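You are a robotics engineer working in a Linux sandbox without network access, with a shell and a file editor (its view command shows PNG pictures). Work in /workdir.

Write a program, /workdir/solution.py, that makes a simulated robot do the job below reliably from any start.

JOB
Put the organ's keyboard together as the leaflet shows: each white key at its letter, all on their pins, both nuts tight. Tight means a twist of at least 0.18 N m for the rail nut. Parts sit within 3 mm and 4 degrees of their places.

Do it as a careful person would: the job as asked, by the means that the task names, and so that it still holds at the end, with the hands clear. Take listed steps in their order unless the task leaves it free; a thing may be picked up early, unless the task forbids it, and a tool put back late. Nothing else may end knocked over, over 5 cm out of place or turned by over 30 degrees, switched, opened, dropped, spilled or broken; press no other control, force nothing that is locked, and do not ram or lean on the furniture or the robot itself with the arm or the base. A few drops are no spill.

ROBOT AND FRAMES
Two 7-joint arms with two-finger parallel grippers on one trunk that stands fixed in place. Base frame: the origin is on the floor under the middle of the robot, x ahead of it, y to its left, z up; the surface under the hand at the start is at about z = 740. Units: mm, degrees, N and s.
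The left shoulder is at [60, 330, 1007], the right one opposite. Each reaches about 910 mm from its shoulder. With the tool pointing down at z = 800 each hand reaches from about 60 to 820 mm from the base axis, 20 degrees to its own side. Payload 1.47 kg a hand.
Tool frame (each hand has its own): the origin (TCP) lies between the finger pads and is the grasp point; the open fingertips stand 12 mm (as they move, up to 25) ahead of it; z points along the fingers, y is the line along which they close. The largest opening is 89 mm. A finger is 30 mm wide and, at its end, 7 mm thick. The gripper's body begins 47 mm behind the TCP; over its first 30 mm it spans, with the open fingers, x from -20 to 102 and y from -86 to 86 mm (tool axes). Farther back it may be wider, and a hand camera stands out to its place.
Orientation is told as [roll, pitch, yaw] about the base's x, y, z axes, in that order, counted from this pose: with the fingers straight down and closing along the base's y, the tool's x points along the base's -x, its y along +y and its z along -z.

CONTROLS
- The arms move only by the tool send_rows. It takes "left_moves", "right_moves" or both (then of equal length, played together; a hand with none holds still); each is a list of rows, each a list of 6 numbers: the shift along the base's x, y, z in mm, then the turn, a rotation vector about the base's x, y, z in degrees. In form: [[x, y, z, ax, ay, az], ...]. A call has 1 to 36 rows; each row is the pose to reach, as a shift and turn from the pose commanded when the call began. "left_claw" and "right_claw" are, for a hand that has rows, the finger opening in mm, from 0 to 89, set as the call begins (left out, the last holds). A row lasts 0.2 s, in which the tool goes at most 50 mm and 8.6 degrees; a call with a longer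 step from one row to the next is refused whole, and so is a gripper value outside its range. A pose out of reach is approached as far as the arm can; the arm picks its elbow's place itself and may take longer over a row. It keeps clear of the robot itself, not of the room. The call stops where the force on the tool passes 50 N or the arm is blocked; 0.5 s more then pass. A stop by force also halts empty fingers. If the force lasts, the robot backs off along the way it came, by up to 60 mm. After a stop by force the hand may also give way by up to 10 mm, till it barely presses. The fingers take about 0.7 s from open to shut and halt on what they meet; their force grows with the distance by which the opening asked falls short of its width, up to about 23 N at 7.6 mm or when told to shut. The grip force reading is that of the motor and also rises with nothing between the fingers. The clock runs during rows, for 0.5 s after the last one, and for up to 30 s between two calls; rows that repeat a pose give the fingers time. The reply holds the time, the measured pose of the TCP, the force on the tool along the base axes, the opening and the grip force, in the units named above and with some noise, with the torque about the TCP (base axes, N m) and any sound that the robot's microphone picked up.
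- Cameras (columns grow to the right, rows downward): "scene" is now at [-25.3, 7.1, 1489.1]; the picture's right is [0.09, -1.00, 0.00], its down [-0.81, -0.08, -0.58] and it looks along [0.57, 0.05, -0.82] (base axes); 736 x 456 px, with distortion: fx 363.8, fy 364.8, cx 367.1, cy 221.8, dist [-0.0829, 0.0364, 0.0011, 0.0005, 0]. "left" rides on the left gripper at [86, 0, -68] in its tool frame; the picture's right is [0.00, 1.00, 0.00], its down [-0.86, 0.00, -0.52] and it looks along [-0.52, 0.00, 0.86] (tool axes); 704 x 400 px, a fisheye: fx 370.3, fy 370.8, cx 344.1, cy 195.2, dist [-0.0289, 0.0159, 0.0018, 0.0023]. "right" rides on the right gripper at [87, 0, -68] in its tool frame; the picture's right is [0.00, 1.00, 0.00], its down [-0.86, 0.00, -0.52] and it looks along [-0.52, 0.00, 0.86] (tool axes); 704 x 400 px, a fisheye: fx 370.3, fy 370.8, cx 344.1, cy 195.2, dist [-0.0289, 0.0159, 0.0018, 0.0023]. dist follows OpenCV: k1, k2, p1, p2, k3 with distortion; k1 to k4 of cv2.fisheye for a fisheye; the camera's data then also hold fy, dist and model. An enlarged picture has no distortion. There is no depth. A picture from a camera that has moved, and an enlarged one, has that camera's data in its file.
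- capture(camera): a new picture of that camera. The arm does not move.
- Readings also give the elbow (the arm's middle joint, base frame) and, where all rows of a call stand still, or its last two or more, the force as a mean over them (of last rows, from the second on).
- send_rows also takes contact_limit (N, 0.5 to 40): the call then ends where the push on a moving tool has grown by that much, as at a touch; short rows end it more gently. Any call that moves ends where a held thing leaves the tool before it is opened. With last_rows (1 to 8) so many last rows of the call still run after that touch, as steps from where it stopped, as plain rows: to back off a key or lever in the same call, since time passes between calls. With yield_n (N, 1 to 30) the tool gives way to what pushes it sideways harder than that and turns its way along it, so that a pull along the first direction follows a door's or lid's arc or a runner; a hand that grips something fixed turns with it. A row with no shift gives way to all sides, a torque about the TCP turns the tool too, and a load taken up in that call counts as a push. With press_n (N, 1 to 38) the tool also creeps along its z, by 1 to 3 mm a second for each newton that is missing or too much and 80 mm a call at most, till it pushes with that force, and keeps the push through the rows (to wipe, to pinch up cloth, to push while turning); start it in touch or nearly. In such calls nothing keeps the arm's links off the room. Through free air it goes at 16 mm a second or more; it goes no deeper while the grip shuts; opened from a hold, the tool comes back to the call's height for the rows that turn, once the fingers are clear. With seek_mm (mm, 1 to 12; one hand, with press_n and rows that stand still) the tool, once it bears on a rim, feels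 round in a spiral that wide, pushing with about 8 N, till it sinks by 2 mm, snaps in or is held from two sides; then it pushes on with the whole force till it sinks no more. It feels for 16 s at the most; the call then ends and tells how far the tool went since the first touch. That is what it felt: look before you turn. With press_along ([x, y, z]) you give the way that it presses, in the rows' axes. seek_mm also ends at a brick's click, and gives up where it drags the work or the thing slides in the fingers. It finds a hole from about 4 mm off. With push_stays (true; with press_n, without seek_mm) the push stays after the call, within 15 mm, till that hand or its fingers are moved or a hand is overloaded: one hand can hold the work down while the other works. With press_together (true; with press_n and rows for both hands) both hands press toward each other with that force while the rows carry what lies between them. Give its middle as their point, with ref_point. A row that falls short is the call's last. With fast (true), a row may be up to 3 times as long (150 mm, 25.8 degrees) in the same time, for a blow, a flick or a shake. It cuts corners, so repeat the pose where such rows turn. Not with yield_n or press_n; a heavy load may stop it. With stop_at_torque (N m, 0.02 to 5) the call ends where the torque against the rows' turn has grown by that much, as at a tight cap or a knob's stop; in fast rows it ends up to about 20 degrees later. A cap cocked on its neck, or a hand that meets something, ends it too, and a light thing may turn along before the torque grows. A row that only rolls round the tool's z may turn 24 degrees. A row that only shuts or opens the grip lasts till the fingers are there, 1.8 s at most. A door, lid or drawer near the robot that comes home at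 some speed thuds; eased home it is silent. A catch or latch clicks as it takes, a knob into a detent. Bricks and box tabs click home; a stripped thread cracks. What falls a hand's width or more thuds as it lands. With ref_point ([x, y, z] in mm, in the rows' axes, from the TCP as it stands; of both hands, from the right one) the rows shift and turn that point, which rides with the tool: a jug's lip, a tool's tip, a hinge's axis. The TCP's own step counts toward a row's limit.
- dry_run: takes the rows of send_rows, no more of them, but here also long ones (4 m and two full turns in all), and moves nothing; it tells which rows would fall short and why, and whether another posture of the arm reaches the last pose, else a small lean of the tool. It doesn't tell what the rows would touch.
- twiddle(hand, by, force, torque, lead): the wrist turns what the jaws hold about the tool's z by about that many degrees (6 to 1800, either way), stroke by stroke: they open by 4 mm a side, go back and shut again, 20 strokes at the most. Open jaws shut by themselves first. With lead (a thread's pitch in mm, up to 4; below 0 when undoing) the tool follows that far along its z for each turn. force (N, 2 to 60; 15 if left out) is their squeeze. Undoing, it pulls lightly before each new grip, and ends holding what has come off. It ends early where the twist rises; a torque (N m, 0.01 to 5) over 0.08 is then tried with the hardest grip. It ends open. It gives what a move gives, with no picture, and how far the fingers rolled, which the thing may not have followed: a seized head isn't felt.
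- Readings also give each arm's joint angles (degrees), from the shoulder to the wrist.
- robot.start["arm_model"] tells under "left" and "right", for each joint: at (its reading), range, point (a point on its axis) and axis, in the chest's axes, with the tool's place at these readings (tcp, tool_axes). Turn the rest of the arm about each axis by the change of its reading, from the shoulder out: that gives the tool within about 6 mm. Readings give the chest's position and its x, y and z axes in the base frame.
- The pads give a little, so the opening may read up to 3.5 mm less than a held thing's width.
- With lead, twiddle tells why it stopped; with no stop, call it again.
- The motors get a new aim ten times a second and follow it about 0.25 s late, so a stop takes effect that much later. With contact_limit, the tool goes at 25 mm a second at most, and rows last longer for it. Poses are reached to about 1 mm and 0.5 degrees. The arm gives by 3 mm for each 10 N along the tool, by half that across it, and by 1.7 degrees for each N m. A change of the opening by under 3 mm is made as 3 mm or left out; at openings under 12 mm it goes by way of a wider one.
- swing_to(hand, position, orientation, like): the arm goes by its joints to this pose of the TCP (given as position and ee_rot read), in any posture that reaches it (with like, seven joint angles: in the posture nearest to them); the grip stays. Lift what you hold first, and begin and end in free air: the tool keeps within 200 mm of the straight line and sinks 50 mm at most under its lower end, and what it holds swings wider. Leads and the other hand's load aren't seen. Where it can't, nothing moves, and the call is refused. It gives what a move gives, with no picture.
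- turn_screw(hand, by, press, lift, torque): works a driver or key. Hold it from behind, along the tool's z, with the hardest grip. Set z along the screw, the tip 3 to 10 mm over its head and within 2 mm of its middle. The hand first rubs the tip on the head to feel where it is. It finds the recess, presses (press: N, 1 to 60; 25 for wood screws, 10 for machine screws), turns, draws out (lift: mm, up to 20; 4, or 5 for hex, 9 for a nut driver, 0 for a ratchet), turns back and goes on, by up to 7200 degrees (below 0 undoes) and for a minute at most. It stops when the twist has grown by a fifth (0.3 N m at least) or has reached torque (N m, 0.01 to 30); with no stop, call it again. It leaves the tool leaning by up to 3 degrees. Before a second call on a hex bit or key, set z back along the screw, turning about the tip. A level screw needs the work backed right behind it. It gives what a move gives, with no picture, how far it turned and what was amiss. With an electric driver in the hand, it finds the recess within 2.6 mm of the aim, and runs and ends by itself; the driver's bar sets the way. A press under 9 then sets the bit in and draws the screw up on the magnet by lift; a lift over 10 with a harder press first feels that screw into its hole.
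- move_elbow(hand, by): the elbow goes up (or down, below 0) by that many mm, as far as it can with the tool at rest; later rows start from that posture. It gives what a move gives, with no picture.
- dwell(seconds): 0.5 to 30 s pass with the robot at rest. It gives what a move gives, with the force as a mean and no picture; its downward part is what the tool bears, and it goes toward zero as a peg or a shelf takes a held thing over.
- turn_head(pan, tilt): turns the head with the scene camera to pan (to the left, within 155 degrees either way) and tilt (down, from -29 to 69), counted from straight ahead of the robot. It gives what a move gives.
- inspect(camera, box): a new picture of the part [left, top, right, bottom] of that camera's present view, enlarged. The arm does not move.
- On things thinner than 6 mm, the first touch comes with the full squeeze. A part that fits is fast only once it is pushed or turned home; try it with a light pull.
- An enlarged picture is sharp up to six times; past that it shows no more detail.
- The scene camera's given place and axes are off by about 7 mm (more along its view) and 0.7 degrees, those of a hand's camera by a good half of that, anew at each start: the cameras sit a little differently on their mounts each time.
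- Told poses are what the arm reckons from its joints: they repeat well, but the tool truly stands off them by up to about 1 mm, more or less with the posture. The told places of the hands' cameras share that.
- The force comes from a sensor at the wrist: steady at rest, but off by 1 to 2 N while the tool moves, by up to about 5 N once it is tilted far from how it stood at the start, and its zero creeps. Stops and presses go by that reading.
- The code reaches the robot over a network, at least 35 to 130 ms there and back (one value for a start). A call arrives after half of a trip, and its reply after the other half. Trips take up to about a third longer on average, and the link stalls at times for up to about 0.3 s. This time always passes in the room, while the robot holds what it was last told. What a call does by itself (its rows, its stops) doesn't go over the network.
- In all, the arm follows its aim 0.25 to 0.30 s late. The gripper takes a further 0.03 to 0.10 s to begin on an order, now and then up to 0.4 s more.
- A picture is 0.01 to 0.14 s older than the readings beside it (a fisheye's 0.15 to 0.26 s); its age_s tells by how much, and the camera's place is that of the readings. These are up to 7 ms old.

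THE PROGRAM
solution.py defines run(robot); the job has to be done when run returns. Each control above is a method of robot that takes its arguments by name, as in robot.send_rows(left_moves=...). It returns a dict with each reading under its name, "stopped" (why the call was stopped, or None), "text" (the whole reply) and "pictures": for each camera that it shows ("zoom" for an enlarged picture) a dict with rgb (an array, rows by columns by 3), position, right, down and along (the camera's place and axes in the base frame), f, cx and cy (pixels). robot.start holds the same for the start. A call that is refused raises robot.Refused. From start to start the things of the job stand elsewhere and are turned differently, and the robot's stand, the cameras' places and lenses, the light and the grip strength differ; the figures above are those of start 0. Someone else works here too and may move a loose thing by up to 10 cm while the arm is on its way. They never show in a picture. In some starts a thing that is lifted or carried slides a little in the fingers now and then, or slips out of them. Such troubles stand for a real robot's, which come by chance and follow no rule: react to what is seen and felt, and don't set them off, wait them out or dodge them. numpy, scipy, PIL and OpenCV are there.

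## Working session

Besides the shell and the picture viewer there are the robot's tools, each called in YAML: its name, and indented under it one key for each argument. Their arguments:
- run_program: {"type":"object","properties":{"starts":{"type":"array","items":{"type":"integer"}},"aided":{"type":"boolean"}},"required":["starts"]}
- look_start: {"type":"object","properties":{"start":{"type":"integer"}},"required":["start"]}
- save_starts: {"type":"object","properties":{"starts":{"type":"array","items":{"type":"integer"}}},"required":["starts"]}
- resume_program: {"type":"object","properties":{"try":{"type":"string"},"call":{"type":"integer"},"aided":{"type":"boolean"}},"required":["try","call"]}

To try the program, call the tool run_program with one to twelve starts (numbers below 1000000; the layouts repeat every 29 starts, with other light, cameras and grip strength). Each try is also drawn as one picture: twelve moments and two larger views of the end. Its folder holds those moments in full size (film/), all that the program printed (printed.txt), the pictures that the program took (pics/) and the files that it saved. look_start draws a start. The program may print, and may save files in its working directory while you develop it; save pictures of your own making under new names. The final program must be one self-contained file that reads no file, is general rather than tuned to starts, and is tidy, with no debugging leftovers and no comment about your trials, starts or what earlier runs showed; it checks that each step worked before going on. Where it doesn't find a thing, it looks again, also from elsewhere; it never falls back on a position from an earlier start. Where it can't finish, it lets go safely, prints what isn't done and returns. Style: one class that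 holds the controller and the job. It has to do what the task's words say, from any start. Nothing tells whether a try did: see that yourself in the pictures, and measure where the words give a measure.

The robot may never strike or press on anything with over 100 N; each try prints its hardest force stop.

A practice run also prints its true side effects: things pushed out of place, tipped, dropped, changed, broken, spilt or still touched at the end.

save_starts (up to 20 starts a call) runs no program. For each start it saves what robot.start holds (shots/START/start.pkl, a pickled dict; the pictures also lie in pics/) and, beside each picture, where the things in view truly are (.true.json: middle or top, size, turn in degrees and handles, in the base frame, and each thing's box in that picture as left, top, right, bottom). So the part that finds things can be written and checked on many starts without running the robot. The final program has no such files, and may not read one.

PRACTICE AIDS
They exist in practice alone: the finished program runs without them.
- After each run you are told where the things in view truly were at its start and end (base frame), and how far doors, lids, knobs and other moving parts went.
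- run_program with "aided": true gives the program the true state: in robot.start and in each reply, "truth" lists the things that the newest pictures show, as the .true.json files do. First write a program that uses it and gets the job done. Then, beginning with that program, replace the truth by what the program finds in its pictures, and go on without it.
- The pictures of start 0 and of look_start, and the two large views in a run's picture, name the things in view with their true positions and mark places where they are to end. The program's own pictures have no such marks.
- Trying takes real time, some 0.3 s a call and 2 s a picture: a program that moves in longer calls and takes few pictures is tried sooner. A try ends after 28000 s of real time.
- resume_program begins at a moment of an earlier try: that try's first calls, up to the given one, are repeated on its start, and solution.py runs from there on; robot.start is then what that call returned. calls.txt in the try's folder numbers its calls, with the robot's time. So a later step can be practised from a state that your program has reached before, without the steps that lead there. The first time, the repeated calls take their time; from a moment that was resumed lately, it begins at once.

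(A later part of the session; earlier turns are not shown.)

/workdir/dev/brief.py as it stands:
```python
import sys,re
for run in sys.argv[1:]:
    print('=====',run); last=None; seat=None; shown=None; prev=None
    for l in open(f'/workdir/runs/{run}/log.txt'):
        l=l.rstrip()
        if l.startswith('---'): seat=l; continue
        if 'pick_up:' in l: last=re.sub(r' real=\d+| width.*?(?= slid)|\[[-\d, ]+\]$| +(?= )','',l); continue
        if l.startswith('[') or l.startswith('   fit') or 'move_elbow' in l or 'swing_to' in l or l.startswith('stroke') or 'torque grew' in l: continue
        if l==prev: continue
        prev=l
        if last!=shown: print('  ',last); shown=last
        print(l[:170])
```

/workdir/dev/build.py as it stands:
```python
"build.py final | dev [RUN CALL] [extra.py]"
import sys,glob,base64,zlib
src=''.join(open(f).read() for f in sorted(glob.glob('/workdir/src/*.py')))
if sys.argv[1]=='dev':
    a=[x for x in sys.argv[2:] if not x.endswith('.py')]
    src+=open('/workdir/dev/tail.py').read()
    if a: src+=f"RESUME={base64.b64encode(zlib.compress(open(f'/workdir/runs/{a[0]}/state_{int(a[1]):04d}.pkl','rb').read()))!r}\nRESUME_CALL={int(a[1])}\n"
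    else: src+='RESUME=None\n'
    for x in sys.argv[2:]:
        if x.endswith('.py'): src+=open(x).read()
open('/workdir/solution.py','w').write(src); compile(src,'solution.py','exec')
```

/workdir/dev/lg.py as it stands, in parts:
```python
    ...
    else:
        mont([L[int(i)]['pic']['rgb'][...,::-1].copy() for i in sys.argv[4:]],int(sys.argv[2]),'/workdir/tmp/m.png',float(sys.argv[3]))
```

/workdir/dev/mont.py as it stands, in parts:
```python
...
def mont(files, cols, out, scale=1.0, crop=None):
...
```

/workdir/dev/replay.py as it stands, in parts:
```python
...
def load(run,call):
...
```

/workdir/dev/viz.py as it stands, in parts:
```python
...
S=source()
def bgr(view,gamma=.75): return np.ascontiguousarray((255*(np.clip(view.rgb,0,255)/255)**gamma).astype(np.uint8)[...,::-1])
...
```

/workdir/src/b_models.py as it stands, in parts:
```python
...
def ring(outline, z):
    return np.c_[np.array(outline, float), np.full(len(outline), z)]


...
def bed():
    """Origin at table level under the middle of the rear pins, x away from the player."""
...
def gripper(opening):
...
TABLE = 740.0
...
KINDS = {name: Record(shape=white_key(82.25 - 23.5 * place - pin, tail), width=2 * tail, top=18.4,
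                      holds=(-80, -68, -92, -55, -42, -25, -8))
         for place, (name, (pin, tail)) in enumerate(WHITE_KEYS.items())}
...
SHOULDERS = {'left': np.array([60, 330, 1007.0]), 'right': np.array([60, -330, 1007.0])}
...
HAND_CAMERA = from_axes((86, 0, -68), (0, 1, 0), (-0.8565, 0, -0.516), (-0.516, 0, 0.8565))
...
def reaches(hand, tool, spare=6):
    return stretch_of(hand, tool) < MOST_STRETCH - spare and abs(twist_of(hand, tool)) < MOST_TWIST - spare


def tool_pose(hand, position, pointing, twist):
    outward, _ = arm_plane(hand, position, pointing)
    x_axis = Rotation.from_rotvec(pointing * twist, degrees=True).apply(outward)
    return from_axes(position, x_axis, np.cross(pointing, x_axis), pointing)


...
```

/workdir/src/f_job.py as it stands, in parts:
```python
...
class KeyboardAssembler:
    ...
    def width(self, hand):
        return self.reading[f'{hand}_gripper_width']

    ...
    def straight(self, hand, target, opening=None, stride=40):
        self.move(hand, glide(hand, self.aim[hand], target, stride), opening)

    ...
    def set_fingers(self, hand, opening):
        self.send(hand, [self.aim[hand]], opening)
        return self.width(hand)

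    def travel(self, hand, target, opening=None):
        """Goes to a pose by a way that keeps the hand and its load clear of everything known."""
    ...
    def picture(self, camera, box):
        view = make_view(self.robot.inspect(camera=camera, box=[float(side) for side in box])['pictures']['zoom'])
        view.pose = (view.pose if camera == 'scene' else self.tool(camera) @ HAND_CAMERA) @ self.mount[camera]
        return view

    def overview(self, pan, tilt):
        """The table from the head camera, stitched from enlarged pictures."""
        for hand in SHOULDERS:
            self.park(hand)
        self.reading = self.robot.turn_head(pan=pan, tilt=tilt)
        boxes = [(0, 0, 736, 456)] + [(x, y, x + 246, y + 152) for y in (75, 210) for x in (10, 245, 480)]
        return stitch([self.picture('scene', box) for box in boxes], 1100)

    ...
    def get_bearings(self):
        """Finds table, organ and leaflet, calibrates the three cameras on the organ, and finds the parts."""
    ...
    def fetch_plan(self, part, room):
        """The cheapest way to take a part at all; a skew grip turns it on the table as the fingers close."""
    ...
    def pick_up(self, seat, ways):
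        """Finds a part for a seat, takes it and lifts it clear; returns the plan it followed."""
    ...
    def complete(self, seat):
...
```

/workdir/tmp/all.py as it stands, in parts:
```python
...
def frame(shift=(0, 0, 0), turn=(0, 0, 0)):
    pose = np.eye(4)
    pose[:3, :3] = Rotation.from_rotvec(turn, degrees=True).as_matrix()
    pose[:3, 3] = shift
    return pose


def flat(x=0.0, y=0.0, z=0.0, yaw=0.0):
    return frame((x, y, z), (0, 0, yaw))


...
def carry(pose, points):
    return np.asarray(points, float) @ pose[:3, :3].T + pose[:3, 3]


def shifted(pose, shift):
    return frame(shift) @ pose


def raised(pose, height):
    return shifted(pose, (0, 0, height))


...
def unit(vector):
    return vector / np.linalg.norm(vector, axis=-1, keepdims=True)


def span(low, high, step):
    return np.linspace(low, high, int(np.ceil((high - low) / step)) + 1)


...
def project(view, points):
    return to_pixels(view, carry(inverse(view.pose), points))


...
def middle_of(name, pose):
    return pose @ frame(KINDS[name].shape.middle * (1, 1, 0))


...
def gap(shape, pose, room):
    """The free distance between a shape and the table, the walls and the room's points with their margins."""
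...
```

View /workdir/start0/pics/000_scene.png

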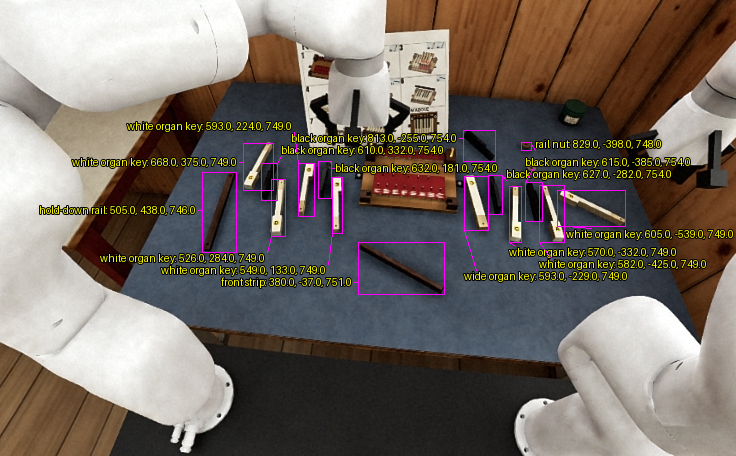

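```bash
cd /workdir; cat > dev/x_scan.py <<'EOF'
import random
def scan_views(job, centre):
    hand = min(SHOULDERS, key=lambda h: np.linalg.norm(SHOULDERS[h][:2] - centre[:2]))
    out = unit((centre - SHOULDERS[hand]) * (1, 1, 0)); side = np.cross((0, 0, 1), out)
    pointing = unit(out * np.tan(np.radians(25)) - (0, 0, 1))
    base = tool_pose(hand, centre + (0, 0, 200), pointing, 0)
    base = shifted(base, centre + (0, 0, 310) + 10 * out - (base @ HAND_CAMERA)[:3, 3])
    room = job.room()
    shifts = [45 * (a * out + b * side) for a, b in ((0, 0), (1, 0), (0, 1), (-1, 0), (0, -1))]
    while not all(reaches(hand, shifted(base, s)) and gap(gripper(89), shifted(base, s), room) > 15 for s in shifts):
        base = shifted(base, -10 * out)
    views = []
    for s in shifts:
        job.travel(hand, shifted(base, s), 89)
        v = job.picture(hand, (75, 187, 613, 203)); v.tool = job.tool(hand); views.append(v)
    return hand, views
def EXTRA(job):
    job.get_bearings()
    rng = random.Random(int(job.bed[1, 3] * 10))
    count = rng.choice([2, 5, 8, 10]); print('FIT', count)
    for _ in range(count):
        try: job.complete(job.open_seats[0])
        except Trouble as e: print('SKIP', e)
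        job.open_seats.pop(0)
    seats = [s for s in job.open_seats]; rng.shuffle(seats)
    seats = [s for s in seats if s.name != 'nut'][:5] + [s for s in seats if s.name == 'nut']
    for k, seat in enumerate(seats):
        try:
            if not any(p.name == seat.name for p in job.loose): continue
            room = job.room(); parts = [p for p in job.loose if p.name == seat.name]
            plans = [pl for p in parts if (pl := job.fetch_plan(p, room))]
            if not plans: continue
            plan = min(plans, key=lambda p: p.cost); job.plan = lambda *a: job.fetch_plan(plan.part, job.room()); job.direct_plan = lambda *a: None
            job.pick_up(seat, []); hand = job.held.hand
            organ = k in (1, 4, 6)
            for _ in range(200):
                others = [p for p in job.loose if p.name != 'nut']
                if organ or not others: c = carry(job.bed, (rng.uniform(-160, -40), rng.uniform(-100, 100), 0)); z = 82
                else: c = middle_of((o := rng.choice(others)).name, o.pose)[:3, 3] + (rng.uniform(-35, 35), rng.uniform(-35, 35), 0); z = 45
                place = flat(c[0], c[1], TABLE + z, rng.uniform(0, 360)) @ frame(-KINDS[seat.name].shape.middle * (1, 1, 0))
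                tool = place @ job.held.grip
                if reaches(hand, tool, 15) and reaches(hand, raised(tool, 60), 15) and gap(gripper(50), tool, job.room()) > 8 and gap(KINDS[seat.name].shape, place, job.room()) > 6: break
            job.travel(hand, tool); job.held = None
            job.set_fingers(hand, job.width(hand) + 12); job.straight(hand, raised(job.aim[hand], 60))
            hand, views = scan_views(job, np.r_[c[:2], TABLE])
            head = job.overview(0, 53)
            for v in views + [head]: v.rgb = v.rgb.astype(np.uint8)
            pickle.dump(dict(state={a: b for a, b in _light(job).items() if a not in ('plan', 'direct_plan')}, views=views, head=head, centre=np.r_[c[:2], TABLE], name=seat.name, hand=hand), open(f'scan_{k}.pkl', 'wb'))
            job.clutter = np.r_[job.clutter, ring(carry(place, KINDS[seat.name].shape.cloud)[::5, :2], TABLE + z - 20)]
            print('SCAN', k, seat.name, c, organ)
        except Trouble as e:
            print('TROUBLE', e)
            if job.held: h = job.held.hand; job.held = None; job.set_fingers(h, 45)
_l0 = _light
def _light(self): return {a: b for a, b in _l0(self).items() if a not in ('plan', 'direct_plan')}
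EOF
sed -i "/print('stroke'/d" src/f_job.py; python3 dev/build.py dev dev/x_scan.py
```

```text
(no output)
```

run_program:
  starts: [3,17,8,9]

```text
start 3: the program ran to its end; ended at 629 s after 348 calls; force stops 0; side effects: none; picture: runs/022_start3/film.png
truly, at the start (base frame, mm): white organ key middle [592.0, -230.0, 749.0], turned -91.0 degrees; black organ key middle [662.0, 443.0, 754.0], turned -107.0 degrees; white organ key middle [531.0, 388.0, 749.0], turned -92.0 degrees; black organ key middle [707.0, 236.0, 754.0], turned -81.0 degrees; white organ key middle [483.0, 191.0, 749.0], turned -69.0 degrees; white organ key middle [534.0, -417.0, 749.0], turned -1.0 degrees; black organ key middle [656.0, -183.0, 754.0], turned -84.0 degrees; white organ key middle [553.0, 556.0, 749.0], turned 58.0 degrees; black organ key middle [506.0, -290.0, 754.0], turned 78.0 degrees; white organ key middle [696.0, -333.0, 749.0], turned -84.0 degrees; black organ key middle [771.0, -162.0, 754.0], turned 161.0 degrees; white organ key middle [551.0, 329.0, 749.0], turned -92.0 degrees; wide organ key middle [615.0, -136.0, 749.0], turned -90.0 degrees; front strip middle [412.0, 80.0, 751.0], turned -177.0 degrees; hold-down rail middle [801.0, 243.0, 746.0], turned -94.0 degrees; rail nut middle [871.0, -231.0, 748.0], turned 102.0 degrees
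truly, at the end (base frame, mm): white organ key middle [665.0, 132.0, 771.0], turned -90.0 degrees; black organ key middle [609.0, 72.0, 794.0], turned -54.0 degrees; white organ key middle [666.0, 108.0, 771.0], turned -90.0 degrees; black organ key middle [707.0, 236.0, 754.0], turned -81.0 degrees; white organ key middle [666.0, 85.0, 771.0], turned -90.0 degrees; white organ key middle [666.0, 61.0, 771.0], turned -90.0 degrees; black organ key middle [460.0, 100.0, 764.0], turned 93.0 degrees; white organ key middle [666.0, 38.0, 771.0], turned -90.0 degrees; black organ key middle [408.0, 178.0, 746.0], turned -87.0 degrees; white organ key middle [665.0, 15.0, 771.0], turned -90.0 degrees; black organ key middle [771.0, -162.0, 754.0], turned 161.0 degrees; white organ key middle [665.0, -9.0, 771.0], turned -90.0 degrees; wide organ key middle [665.0, -32.0, 771.0], turned -90.0 degrees; front strip middle [412.0, 80.0, 751.0], turned -177.0 degrees; hold-down rail middle [801.0, 243.0, 746.0], turned -94.0 degrees; rail nut middle [871.0, -231.0, 748.0], turned 102.0 degrees
Traceback (most recent call last):
  File "solution.py", line 1090, in pick_up
    while looked != plan.hand:
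                    ^^^^^^^^^
AttributeError: 'NoneType' object has no attribute 'hand'

start 17: the program ran to its end; ended at 339 s after 206 calls; force stops 0; side effects: none; picture: runs/022_start17/film.png
truly, at the start (base frame, mm): white organ key middle [552.0, -275.0, 749.0], turned -92.0 degrees; black organ key middle [371.0, 270.0, 754.0], turned 36.0 degrees; white organ key middle [622.0, 362.0, 749.0], turned -88.0 degrees; black organ key middle [627.0, 186.0, 754.0], turned -73.0 degrees; white organ key middle [406.0, 113.0, 749.0], turned 30.0 degrees; white organ key middle [747.0, -497.0, 749.0], turned 14.0 degrees; black organ key middle [547.0, -218.0, 754.0], turned -78.0 degrees; white organ key middle [631.0, 534.0, 749.0], turned -65.0 degrees; black organ key middle [735.0, -316.0, 754.0], turned 94.0 degrees; white organ key middle [595.0, -374.0, 749.0], turned -92.0 degrees; black organ key middle [736.0, -236.0, 754.0], turned -34.0 degrees; white organ key middle [601.0, 276.0, 749.0], turned -92.0 degrees; wide organ key middle [591.0, -157.0, 749.0], turned -98.0 degrees; front strip middle [421.0, -110.0, 751.0], turned 114.0 degrees; hold-down rail middle [902.0, 326.0, 746.0], turned -44.0 degrees; rail nut middle [907.0, -298.0, 748.0], turned 146.0 degrees
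truly, at the end (base frame, mm): white organ key middle [666.0, 82.0, 771.0], turned -90.0 degrees; black organ key middle [396.0, 286.0, 746.0], turned -146.0 degrees; white organ key middle [665.0, 58.0, 771.0], turned -90.0 degrees; black organ key middle [627.0, 186.0, 754.0], turned -73.0 degrees; white organ key middle [406.0, 113.0, 749.0], turned 30.0 degrees; white organ key middle [747.0, -497.0, 749.0], turned 14.0 degrees; black organ key middle [547.0, -218.0, 754.0], turned -78.0 degrees; white organ key middle [631.0, 534.0, 749.0], turned -65.0 degrees; black organ key middle [735.0, -316.0, 754.0], turned 94.0 degrees; white organ key middle [595.0, -374.0, 749.0], turned -92.0 degrees; black organ key middle [736.0, -236.0, 754.0], turned -34.0 degrees; white organ key middle [601.0, 276.0, 749.0], turned -92.0 degrees; wide organ key middle [591.0, -157.0, 749.0], turned -98.0 degrees; front strip middle [588.0, 16.0, 770.0], turned -49.0 degrees; hold-down rail middle [580.0, -176.0, 767.0], turned -42.0 degrees; rail nut middle [907.0, -298.0, 748.0], turned 146.0 degrees

start 8: the program ran to its end; ended at 1079 s after 637 calls; force stops 0; side effects: none; picture: runs/022_start8/film.png
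truly, at the start (base frame, mm): white organ key middle [580.0, -132.0, 749.0], turned -89.0 degrees; black organ key middle [445.0, 507.0, 754.0], turned 42.0 degrees; white organ key middle [599.0, 499.0, 749.0], turned -80.0 degrees; black organ key middle [594.0, 369.0, 754.0], turned -88.0 degrees; white organ key middle [526.0, 300.0, 749.0], turned -74.0 degrees; white organ key middle [591.0, -319.0, 749.0], turned -76.0 degrees; black organ key middle [608.0, -75.0, 754.0], turned -89.0 degrees; white organ key middle [542.0, 682.0, 749.0], turned 99.0 degrees; black organ key middle [540.0, -177.0, 754.0], turned -87.0 degrees; white organ key middle [523.0, -236.0, 749.0], turned 93.0 degrees; black organ key middle [748.0, -131.0, 754.0], turned 76.0 degrees; white organ key middle [593.0, 434.0, 749.0], turned -84.0 degrees; wide organ key middle [575.0, -13.0, 749.0], turned -106.0 degrees; front strip middle [415.0, 198.0, 751.0], turned 157.0 degrees; hold-down rail middle [806.0, 437.0, 746.0], turned -39.0 degrees; rail nut middle [753.0, -185.0, 748.0], turned -76.0 degrees
truly, at the end (base frame, mm): white organ key middle [665.0, 232.0, 771.0], turned -90.0 degrees; black organ key middle [691.0, 195.0, 776.0], turned -90.0 degrees; white organ key middle [665.0, 208.0, 771.0], turned -90.0 degrees; black organ key middle [691.0, 223.0, 776.0], turned -90.0 degrees; white organ key middle [666.0, 185.0, 771.0], turned -90.0 degrees; white organ key middle [666.0, 162.0, 771.0], turned -90.0 degrees; black organ key middle [607.0, -73.0, 754.0], turned -89.0 degrees; white organ key middle [665.0, 138.0, 771.0], turned -90.0 degrees; black organ key middle [431.0, 240.0, 746.0], turned -106.0 degrees; white organ key middle [666.0, 114.0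, 771.0], turned -90.0 degrees; black organ key middle [604.0, -23.0, 746.0], turned 99.0 degrees; white organ key middle [665.0, 91.0, 771.0], turned -90.0 degrees; wide organ key middle [666.0, 68.0, 771.0], turned -90.0 degrees; front strip middle [808.0, 183.0, 745.0], turned -99.0 degrees; hold-down rail middle [662.0, -103.0, 746.0], turned 31.0 degrees; rail nut middle [591.0, 100.0, 788.0], turned 169.0 degrees

start 9: the program ran to its end; ended at 679 s after 409 calls; force stops 0; side effects: none; picture: runs/022_start9/film.png
truly, at the start (base frame, mm): white organ key middle [548.0, -174.0, 749.0], turned 89.0 degrees; black organ key middle [620.0, 515.0, 754.0], turned -125.0 degrees; white organ key middle [583.0, 438.0, 749.0], turned 91.0 degrees; black organ key middle [597.0, 335.0, 754.0], turned -86.0 degrees; white organ key middle [639.0, 289.0, 749.0], turned -84.0 degrees; white organ key middle [719.0, -431.0, 749.0], turned 145.0 degrees; black organ key middle [713.0, -159.0, 754.0], turned -60.0 degrees; white organ key middle [443.0, 557.0, 749.0], turned -105.0 degrees; black organ key middle [731.0, -219.0, 754.0], turned -86.0 degrees; white organ key middle [609.0, -276.0, 749.0], turned -83.0 degrees; black organ key middle [865.0, -109.0, 754.0], turned -17.0 degrees; white organ key middle [595.0, 385.0, 749.0], turned -91.0 degrees; wide organ key middle [550.0, -63.0, 749.0], turned 73.0 degrees; front strip middle [439.0, 88.0, 751.0], turned -62.0 degrees; hold-down rail middle [766.0, 448.0, 746.0], turned -62.0 degrees; rail nut middle [835.0, -231.0, 748.0], turned 41.0 degrees
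truly, at the end (base frame, mm): white organ key middle [666.0, 182.0, 771.0], turned -90.0 degrees; black organ key middle [620.0, 515.0, 754.0], turned -125.0 degrees; white organ key middle [666.0, 159.0, 771.0], turned -90.0 degrees; black organ key middle [597.0, 335.0, 754.0], turned -86.0 degrees; white organ key middle [666.0, 135.0, 771.0], turned -90.0 degrees; white organ key middle [665.0, 112.0, 771.0], turned -90.0 degrees; black organ key middle [713.0, -159.0, 754.0], turned -60.0 degrees; white organ key middle [666.0, 88.0, 771.0], turned -90.0 degrees; black organ key middle [550.0, 50.0, 758.0], turned 0.0 degrees; white organ key middle [609.0, -276.0, 749.0], turned -83.0 degrees; black organ key middle [865.0, -109.0, 754.0], turned -17.0 degrees; white organ key middle [596.0, 385.0, 749.0], turned -91.0 degrees; wide organ key middle [591.0, 514.0, 775.0], turned -40.0 degrees; front strip middle [630.0, 400.0, 761.0], turned 125.0 degrees; hold-down rail middle [670.0, 185.0, 789.0], turned 109.0 degrees; rail nut middle [522.0, 185.0, 748.0], turned -17.0 degrees
```

```bash
cd /workdir; grep -h -e SCAN -e TROUBLE -e SKIP -e FIT runs/022_*/log.txt; python3 dev/brief.py 022_start3 022_start8 022_start9 022_start17| grep -v -e SCAN -e TROUBLE | cut -c1-150; cat dev/mont.py; cat > dev/s1.py <<'EOF'
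from viz import *
ims=[]
for f in sorted(glob.glob('/workdir/runs/022_*/scan_*.pkl')):
    d=pickle.load(open(f,'rb')); v=d['views'][0]; im=bgr(v); cv2.putText(im,f[18:]+' '+d['name'],(5,25),0,.8,(0,255,255),2); ims.append(cv2.resize(im,(500,284),interpolation=cv2.INTER_AREA))
while len(ims)%4: ims.append(ims[0]*0)
cv2.imwrite('/workdir/tmp/m.png',np.vstack([np.hstack(ims[i:i+4]) for i in range(0,len(ims),4)])); print(len(ims),v.f,v.rgb.shape)
EOF
cd dev; python3 s1.py
```

```text
FIT 2
SCAN 0 rail [ 589.58 -170.    739.39] False
SCAN 1 strip [596.88   1.6  740.  ] True
TROUBLE the black part slipped out of the fingers
TROUBLE the black part is no longer where it was seen
TROUBLE the E part slipped out of the fingers
SCAN 5 nut [ 568.54 -228.91  739.7 ] False
FIT 8
SCAN 0 black [402.48  93.02 739.6 ] False
SCAN 1 black [609.17  70.16 740.  ] True
SCAN 2 black [445.67  88.5  739.6 ] False
FIT 10
SCAN 0 black [435.57 209.71 739.59] False
SCAN 1 strip [700.3  235.07 740.  ] True
SCAN 2 rail [639.58 -66.65 739.95] False
SCAN 3 black [617.53 -59.04 739.95] False
SCAN 5 nut [638.08 -91.94 739.95] False
SCAN 6 nut [591.02 101.93 740.  ] True
FIT 5
SCAN 0 strip [613.77 365.66 739.61] False
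SCAN 1 rail [659.47 173.43 740.  ] True
TROUBLE a finger landed on something by the B part
SCAN 3 wide C [598.92 522.02 739.01] False
SCAN 4 black [583.9   81.25 740.  ] True
SCAN 5 nut [ 747.16 -182.89  739.33] False
SCAN 6 nut [581.79 183.07 740.  ] True
===== 022_start3
FIT 8
key C: the fingers closed to 0.0 mm, not on the C part
   [88 t=207] pick_up: D left hold -80 pitch 0 skew 0 twist 9 direct True slid [ 0.52 -0.07 -0.49 0.01 0.16 -0.04] 
key D: the key D did not slide down
   [257 t=515] pick_up: black right hold -60 pitch 0 skew 0 twist 17 direct False slid [-0.32 -0.17 -0.76 0.37 -0.06 0.06] 
   [291 t=559] pick_up: black left hold -60 pitch 0 skew 0 twist 28 direct False slid [-0.62 0.06 -0.8 -0.18 0.49 0.04] 
   [320 t=594] pick_up: black right hold -60 pitch 0 skew 0 twist 8 direct False slid [ 0.52 0.27 -1.54 -0.42 0.44 0.11] 
Traceback (most recent call last):
  File "solution.py", line 1371, in run
    try: (EXTRA or type(job).run)(job)
         ~~~~~~~~~~~~~~~~~~~~~~~~^^^^^
  File "solution.py", line 1409, in EXTRA
    job.pick_up(seat, []); hand = job.held.hand
    ~~~~~~~~~~~^^^^^^^^^^
  File "solution.py", line 1330, in new
    t = time.time(); r = old(self, *a, **k); _flush()
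                         ~~~^^^^^^^^^^^^^^^
  File "solution.py", line 1090, in pick_up
    while looked != plan.hand:
                    ^^^^^^^^^
AttributeError: 'NoneType' object has no attribute 'hand'

===== 022_start8
FIT 10
   [68 t=152] pick_up: D left hold -80 pitch 0 skew 0 twist 8 direct True slid [ 0.55 0.09 -1.24 -0.04 0.27 0.12] 
key D: the key D did not slide down
   STOP 99 216.9 stopped in row 5 (left hand): the held thing left the tool; the commanded pose is now the  [415.8, 122.2, 808.0] [259.7, -330.1, 1236
key D: the D part slipped out of the fingers
   [136 t=287] pick_up: E left hold -80 pitch 0 skew 0 twist -20 direct True slid [-0.1 0.16 -0.38 -0.07 -0.04 0.13] 
key E: the key E did not slide down
key E: a finger landed on something by the E part
   [227 t=458] pick_up: G left hold -80 pitch 0 skew 0 twist -154 direct True slid [-0.28 -0.09 0.78 -0.07 -0.48 0.04] 
key G: the key G did not slide down
   [320 t=616] pick_up: wide C left hold -55 pitch 0 skew 0 twist -17 direct True slid [-0.89 -0.17 -0.42 0.05 -0.02 -0.06] 
   STOP 337 645.4 stopped in row 6 (left hand): the held thing left the tool; the commanded pose is now the  [452.6, 500.0, 826.9] [259.9, -329.8, 123
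black key 1: the black part slipped out of the fingers
black key 1: the black part is no longer where it was seen
   [383 t=717] pick_up: black left hold -60 pitch 0 skew 0 twist -107 direct True slid [-0.1 0.29 -0.74 -0.29 0.1 0.11] 
black key 1: the black key 1 did not slide down
   [455 t=836] pick_up: black right hold -60 pitch 0 skew 0 twist 15 direct False slid [ 0.14 -0.41 -1.36 0.87 0.46 -0.09] 
   [488 t=882] pick_up: strip left hold 75 pitch 0 skew 0 twist 4 direct False slid [-0.57 -0.09 1.46 -0.02 -0.56 0.13] 
   [517 t=916] pick_up: rail left hold 105 pitch 0 skew 0 twist 53 direct False slid [ 1.69 -0.15 -1.09 0. 0.36 -0.04] 
   [551 t=966] pick_up: black right hold -60 pitch 8 skew 0 twist 31 direct False slid [-0.17 0.14 0.42 -0.18 0.07 -0.04] 
   [582 t=1013] pick_up: nut right hold 0 pitch 0 skew 0 twist 79 direct False slid [ 0.29 0.2 1.41 -0.64 -0.22 0.02] 
   [611 t=1046] pick_up: nut right hold 0 pitch 0 skew 0 twist 103 direct False slid [-0.3 0.07 0.4 -0.14 -0.01 0.03] 
===== 022_start9
FIT 5
   [47 t=123] pick_up: C left hold -55 pitch 0 skew 0 twist 134 direct True slid [-0.66 0.12 -0.1 0.03 -0.35 0.17] 
key C: the key C did not slide down
   [171 t=354] pick_up: G left hold -80 pitch 0 skew 0 twist 46 direct True slid [-0.56 0.29 -0.48 0.02 0.06 0.17] 
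key G: the key G did not slide down
   [222 t=439] pick_up: strip left hold 0 pitch 0 skew 0 twist 29 direct False slid [ 0.22 -0.04 0.27 -0.01 -0.94 0.15] 
   [252 t=478] pick_up: rail left hold 25 pitch 0 skew 0 twist 74 direct False slid [-1.65 0.11 1.09 -0.02 0.34 0.13] 
   [286 t=526] pick_up: wide C left hold -42 pitch 0 skew 0 twist -23 direct False slid [-0.07 -0.1 -0.42 -0.02 -0.08 0.27] 
   [321 t=572] pick_up: black right hold -60 pitch 0 skew 0 twist 6 direct False slid [ 0.26 0.74 0.24 -0.57 0.32 0.11] 
   [354 t=613] pick_up: nut right hold 0 pitch 16 skew 0 twist 14 direct False slid [-1.38 0.3 1.87 -0.07 -0.05 0.12] 
   [383 t=646] pick_up: nut right hold 0 pitch 25 skew 0 twist 14 direct False slid [-1.46 0.29 0.59 -0.22 -0.13 -0.04] 
===== 022_start17
FIT 2
   [88 t=184] pick_up: rail left hold 105 pitch 25 skew 0 twist 59 direct False slid [ 2. 0.5 -1.53 -0.09 0.86 0.21] 
   [125 t=236] pick_up: strip left hold 0 pitch 0 skew 0 twist 15 direct False slid [-0.44 -0.06 1.35 -0.02 -0.55 0.15] 
   STOP 155 271.3 stopped in row 6 (left hand): the held thing left the tool; the commanded pose is now the  [376.4, 262.6, 827.2] [260.0, -330.3, 123
   STOP 171 301.2 stopped in row 6 (left hand): the held thing left the tool; the commanded pose is now the  [413.1, 111.7, 816.4] [259.7, -329.8, 123
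   [181 t=319] pick_up: nut right hold 0 pitch 25 skew 0 twist -7 direct False slid [-2.3 0.31 1.85 -0.27 0.03 -0.08] 
import sys, cv2, numpy as np
def mont(files, cols, out, scale=1.0, crop=None):
    ims=[]
    for f in files:
        im=cv2.imread(f) if isinstance(f,str) else f
        if crop: im=im[crop[1]:crop[3],crop[0]:crop[2]]
        if scale!=1: im=cv2.resize(im,None,fx=scale,fy=scale,interpolation=cv2.INTER_AREA if scale<1 else cv2.INTER_CUBIC)
        ims.append(im)
    h=max(i.shape[0] for i in ims); w=max(i.shape[1] for i in ims)
    rows=(len(ims)+cols-1)//cols
    M=np.zeros((rows*h,cols*w,3),np.uint8)
    for k,i in enumerate(ims):
        if i.ndim==2: i=cv2.cvtColor(i,cv2.COLOR_GRAY2BGR)
        M[k//cols*h:k//cols*h+i.shape[0],k%cols*w:k%cols*w+i.shape[1]]=i
    cv2.imwrite(out,M)
if __name__=='__main__':
    mont(sys.argv[4:],int(sys.argv[2]),sys.argv[1],float(sys.argv[3]))
20 390.1 (704, 704, 3)
```

```bash
cd /workdir/dev; sed -i 's/(500,284)/(400,400)/; s/%4/%5/; s/i:i+4/i:i+5/; s/,4)\]))/,5)]))/' s1.py; python3 s1.py
```

```text
20 390.1 (704, 704, 3)
```

View /workdir/tmp/m.png

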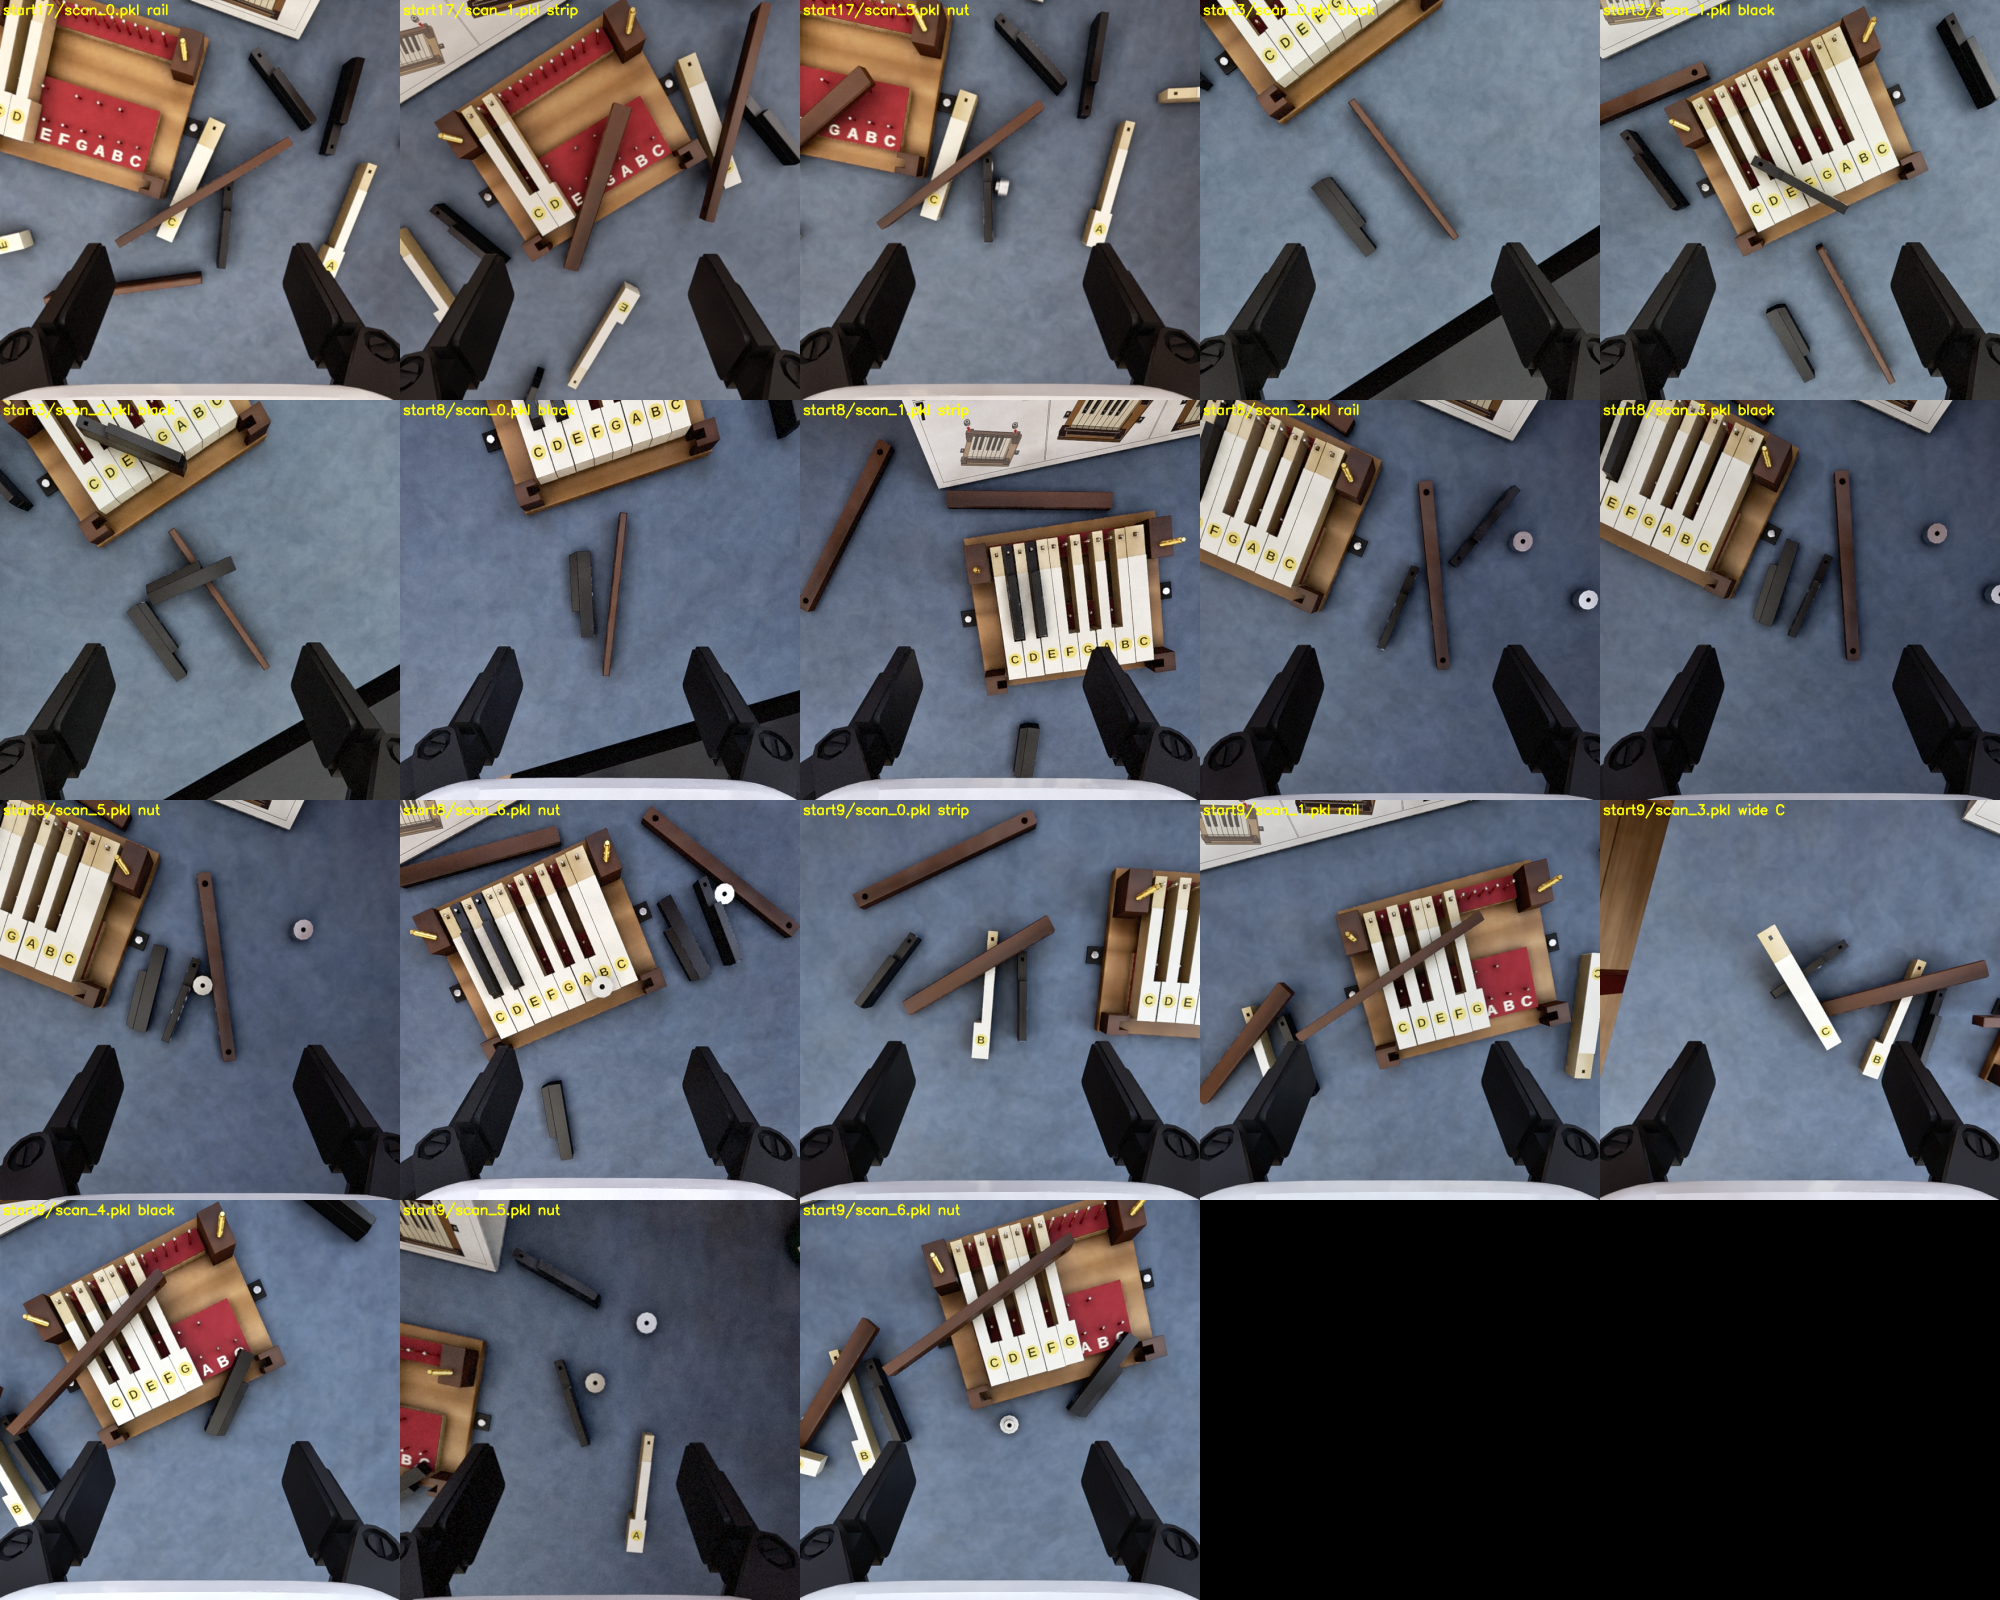

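```bash
cd /workdir/dev; cat > s2.py <<'EOF'
from viz import *
from scipy import ndimage
def loadscan(f):
    d=pickle.load(open(f,'rb')); job=S.KeyboardAssembler.__new__(S.KeyboardAssembler); job.__dict__.update(d['state'])
    for v in d['views']+[d['head']]: v.rgb=v.rgb.astype(np.float32)
    return d,job
def relief(views, centre, half=200):
    size=2*half
    levels=S.span(S.TABLE-3,S.TABLE+93,1.5)
    corners=np.array([(0,0),(size,0),(size,size),(0,size)],np.float32)
    logs=[]
    for v in views:
        logs.append(np.log(cv2.GaussianBlur(v.rgb,(0,0),0.8)+20))
    scores=[]
    for z in levels:
        total=energy=0
        world=S.ring(corners[:,::-1]-half+centre[:2],z)
        for v,im in zip(views,logs):
            H=cv2.getPerspectiveTransform(corners,S.project(v,world).astype(np.float32))
            w=cv2.warpPerspective(im,H,(size,size),flags=cv2.INTER_LINEAR|cv2.WARP_INVERSE_MAP,borderMode=cv2.BORDER_REPLICATE)
            g=w-cv2.GaussianBlur(w,(0,0),2)
            total=total+g; energy=energy+g*g
        n=len(views)
        scores.append(cv2.blur((total**2).sum(2),(5,5))/n/(cv2.blur(energy.sum(2),(5,5))+n*3*0.012**2))
    scores=np.array(scores)
    return levels[scores.argmax(0)],scores.max(0)
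if __name__=='__main__':
    ims=[]
    for f in sorted(glob.glob('/workdir/runs/022_*/scan_*.pkl')):
        d,job=loadscan(f); t=time.time()
        z,s=relief(d['views'],d['centre'])
        im=cv2.applyColorMap(((z-737)/75*255).clip(0,255).astype(np.uint8),cv2.COLORMAP_TURBO); im[s<0.7]=0
        im=np.ascontiguousarray(im[::-1,::-1]); cv2.putText(im,f[18:]+' '+d['name'],(5,15),0,.5,(255,255,255),1); ims.append(im)
    print(time.time()-t)
    mont(ims,5,'/workdir/tmp/m.png')
EOF
python3 s2.py
```

```text
2.1859803199768066
```

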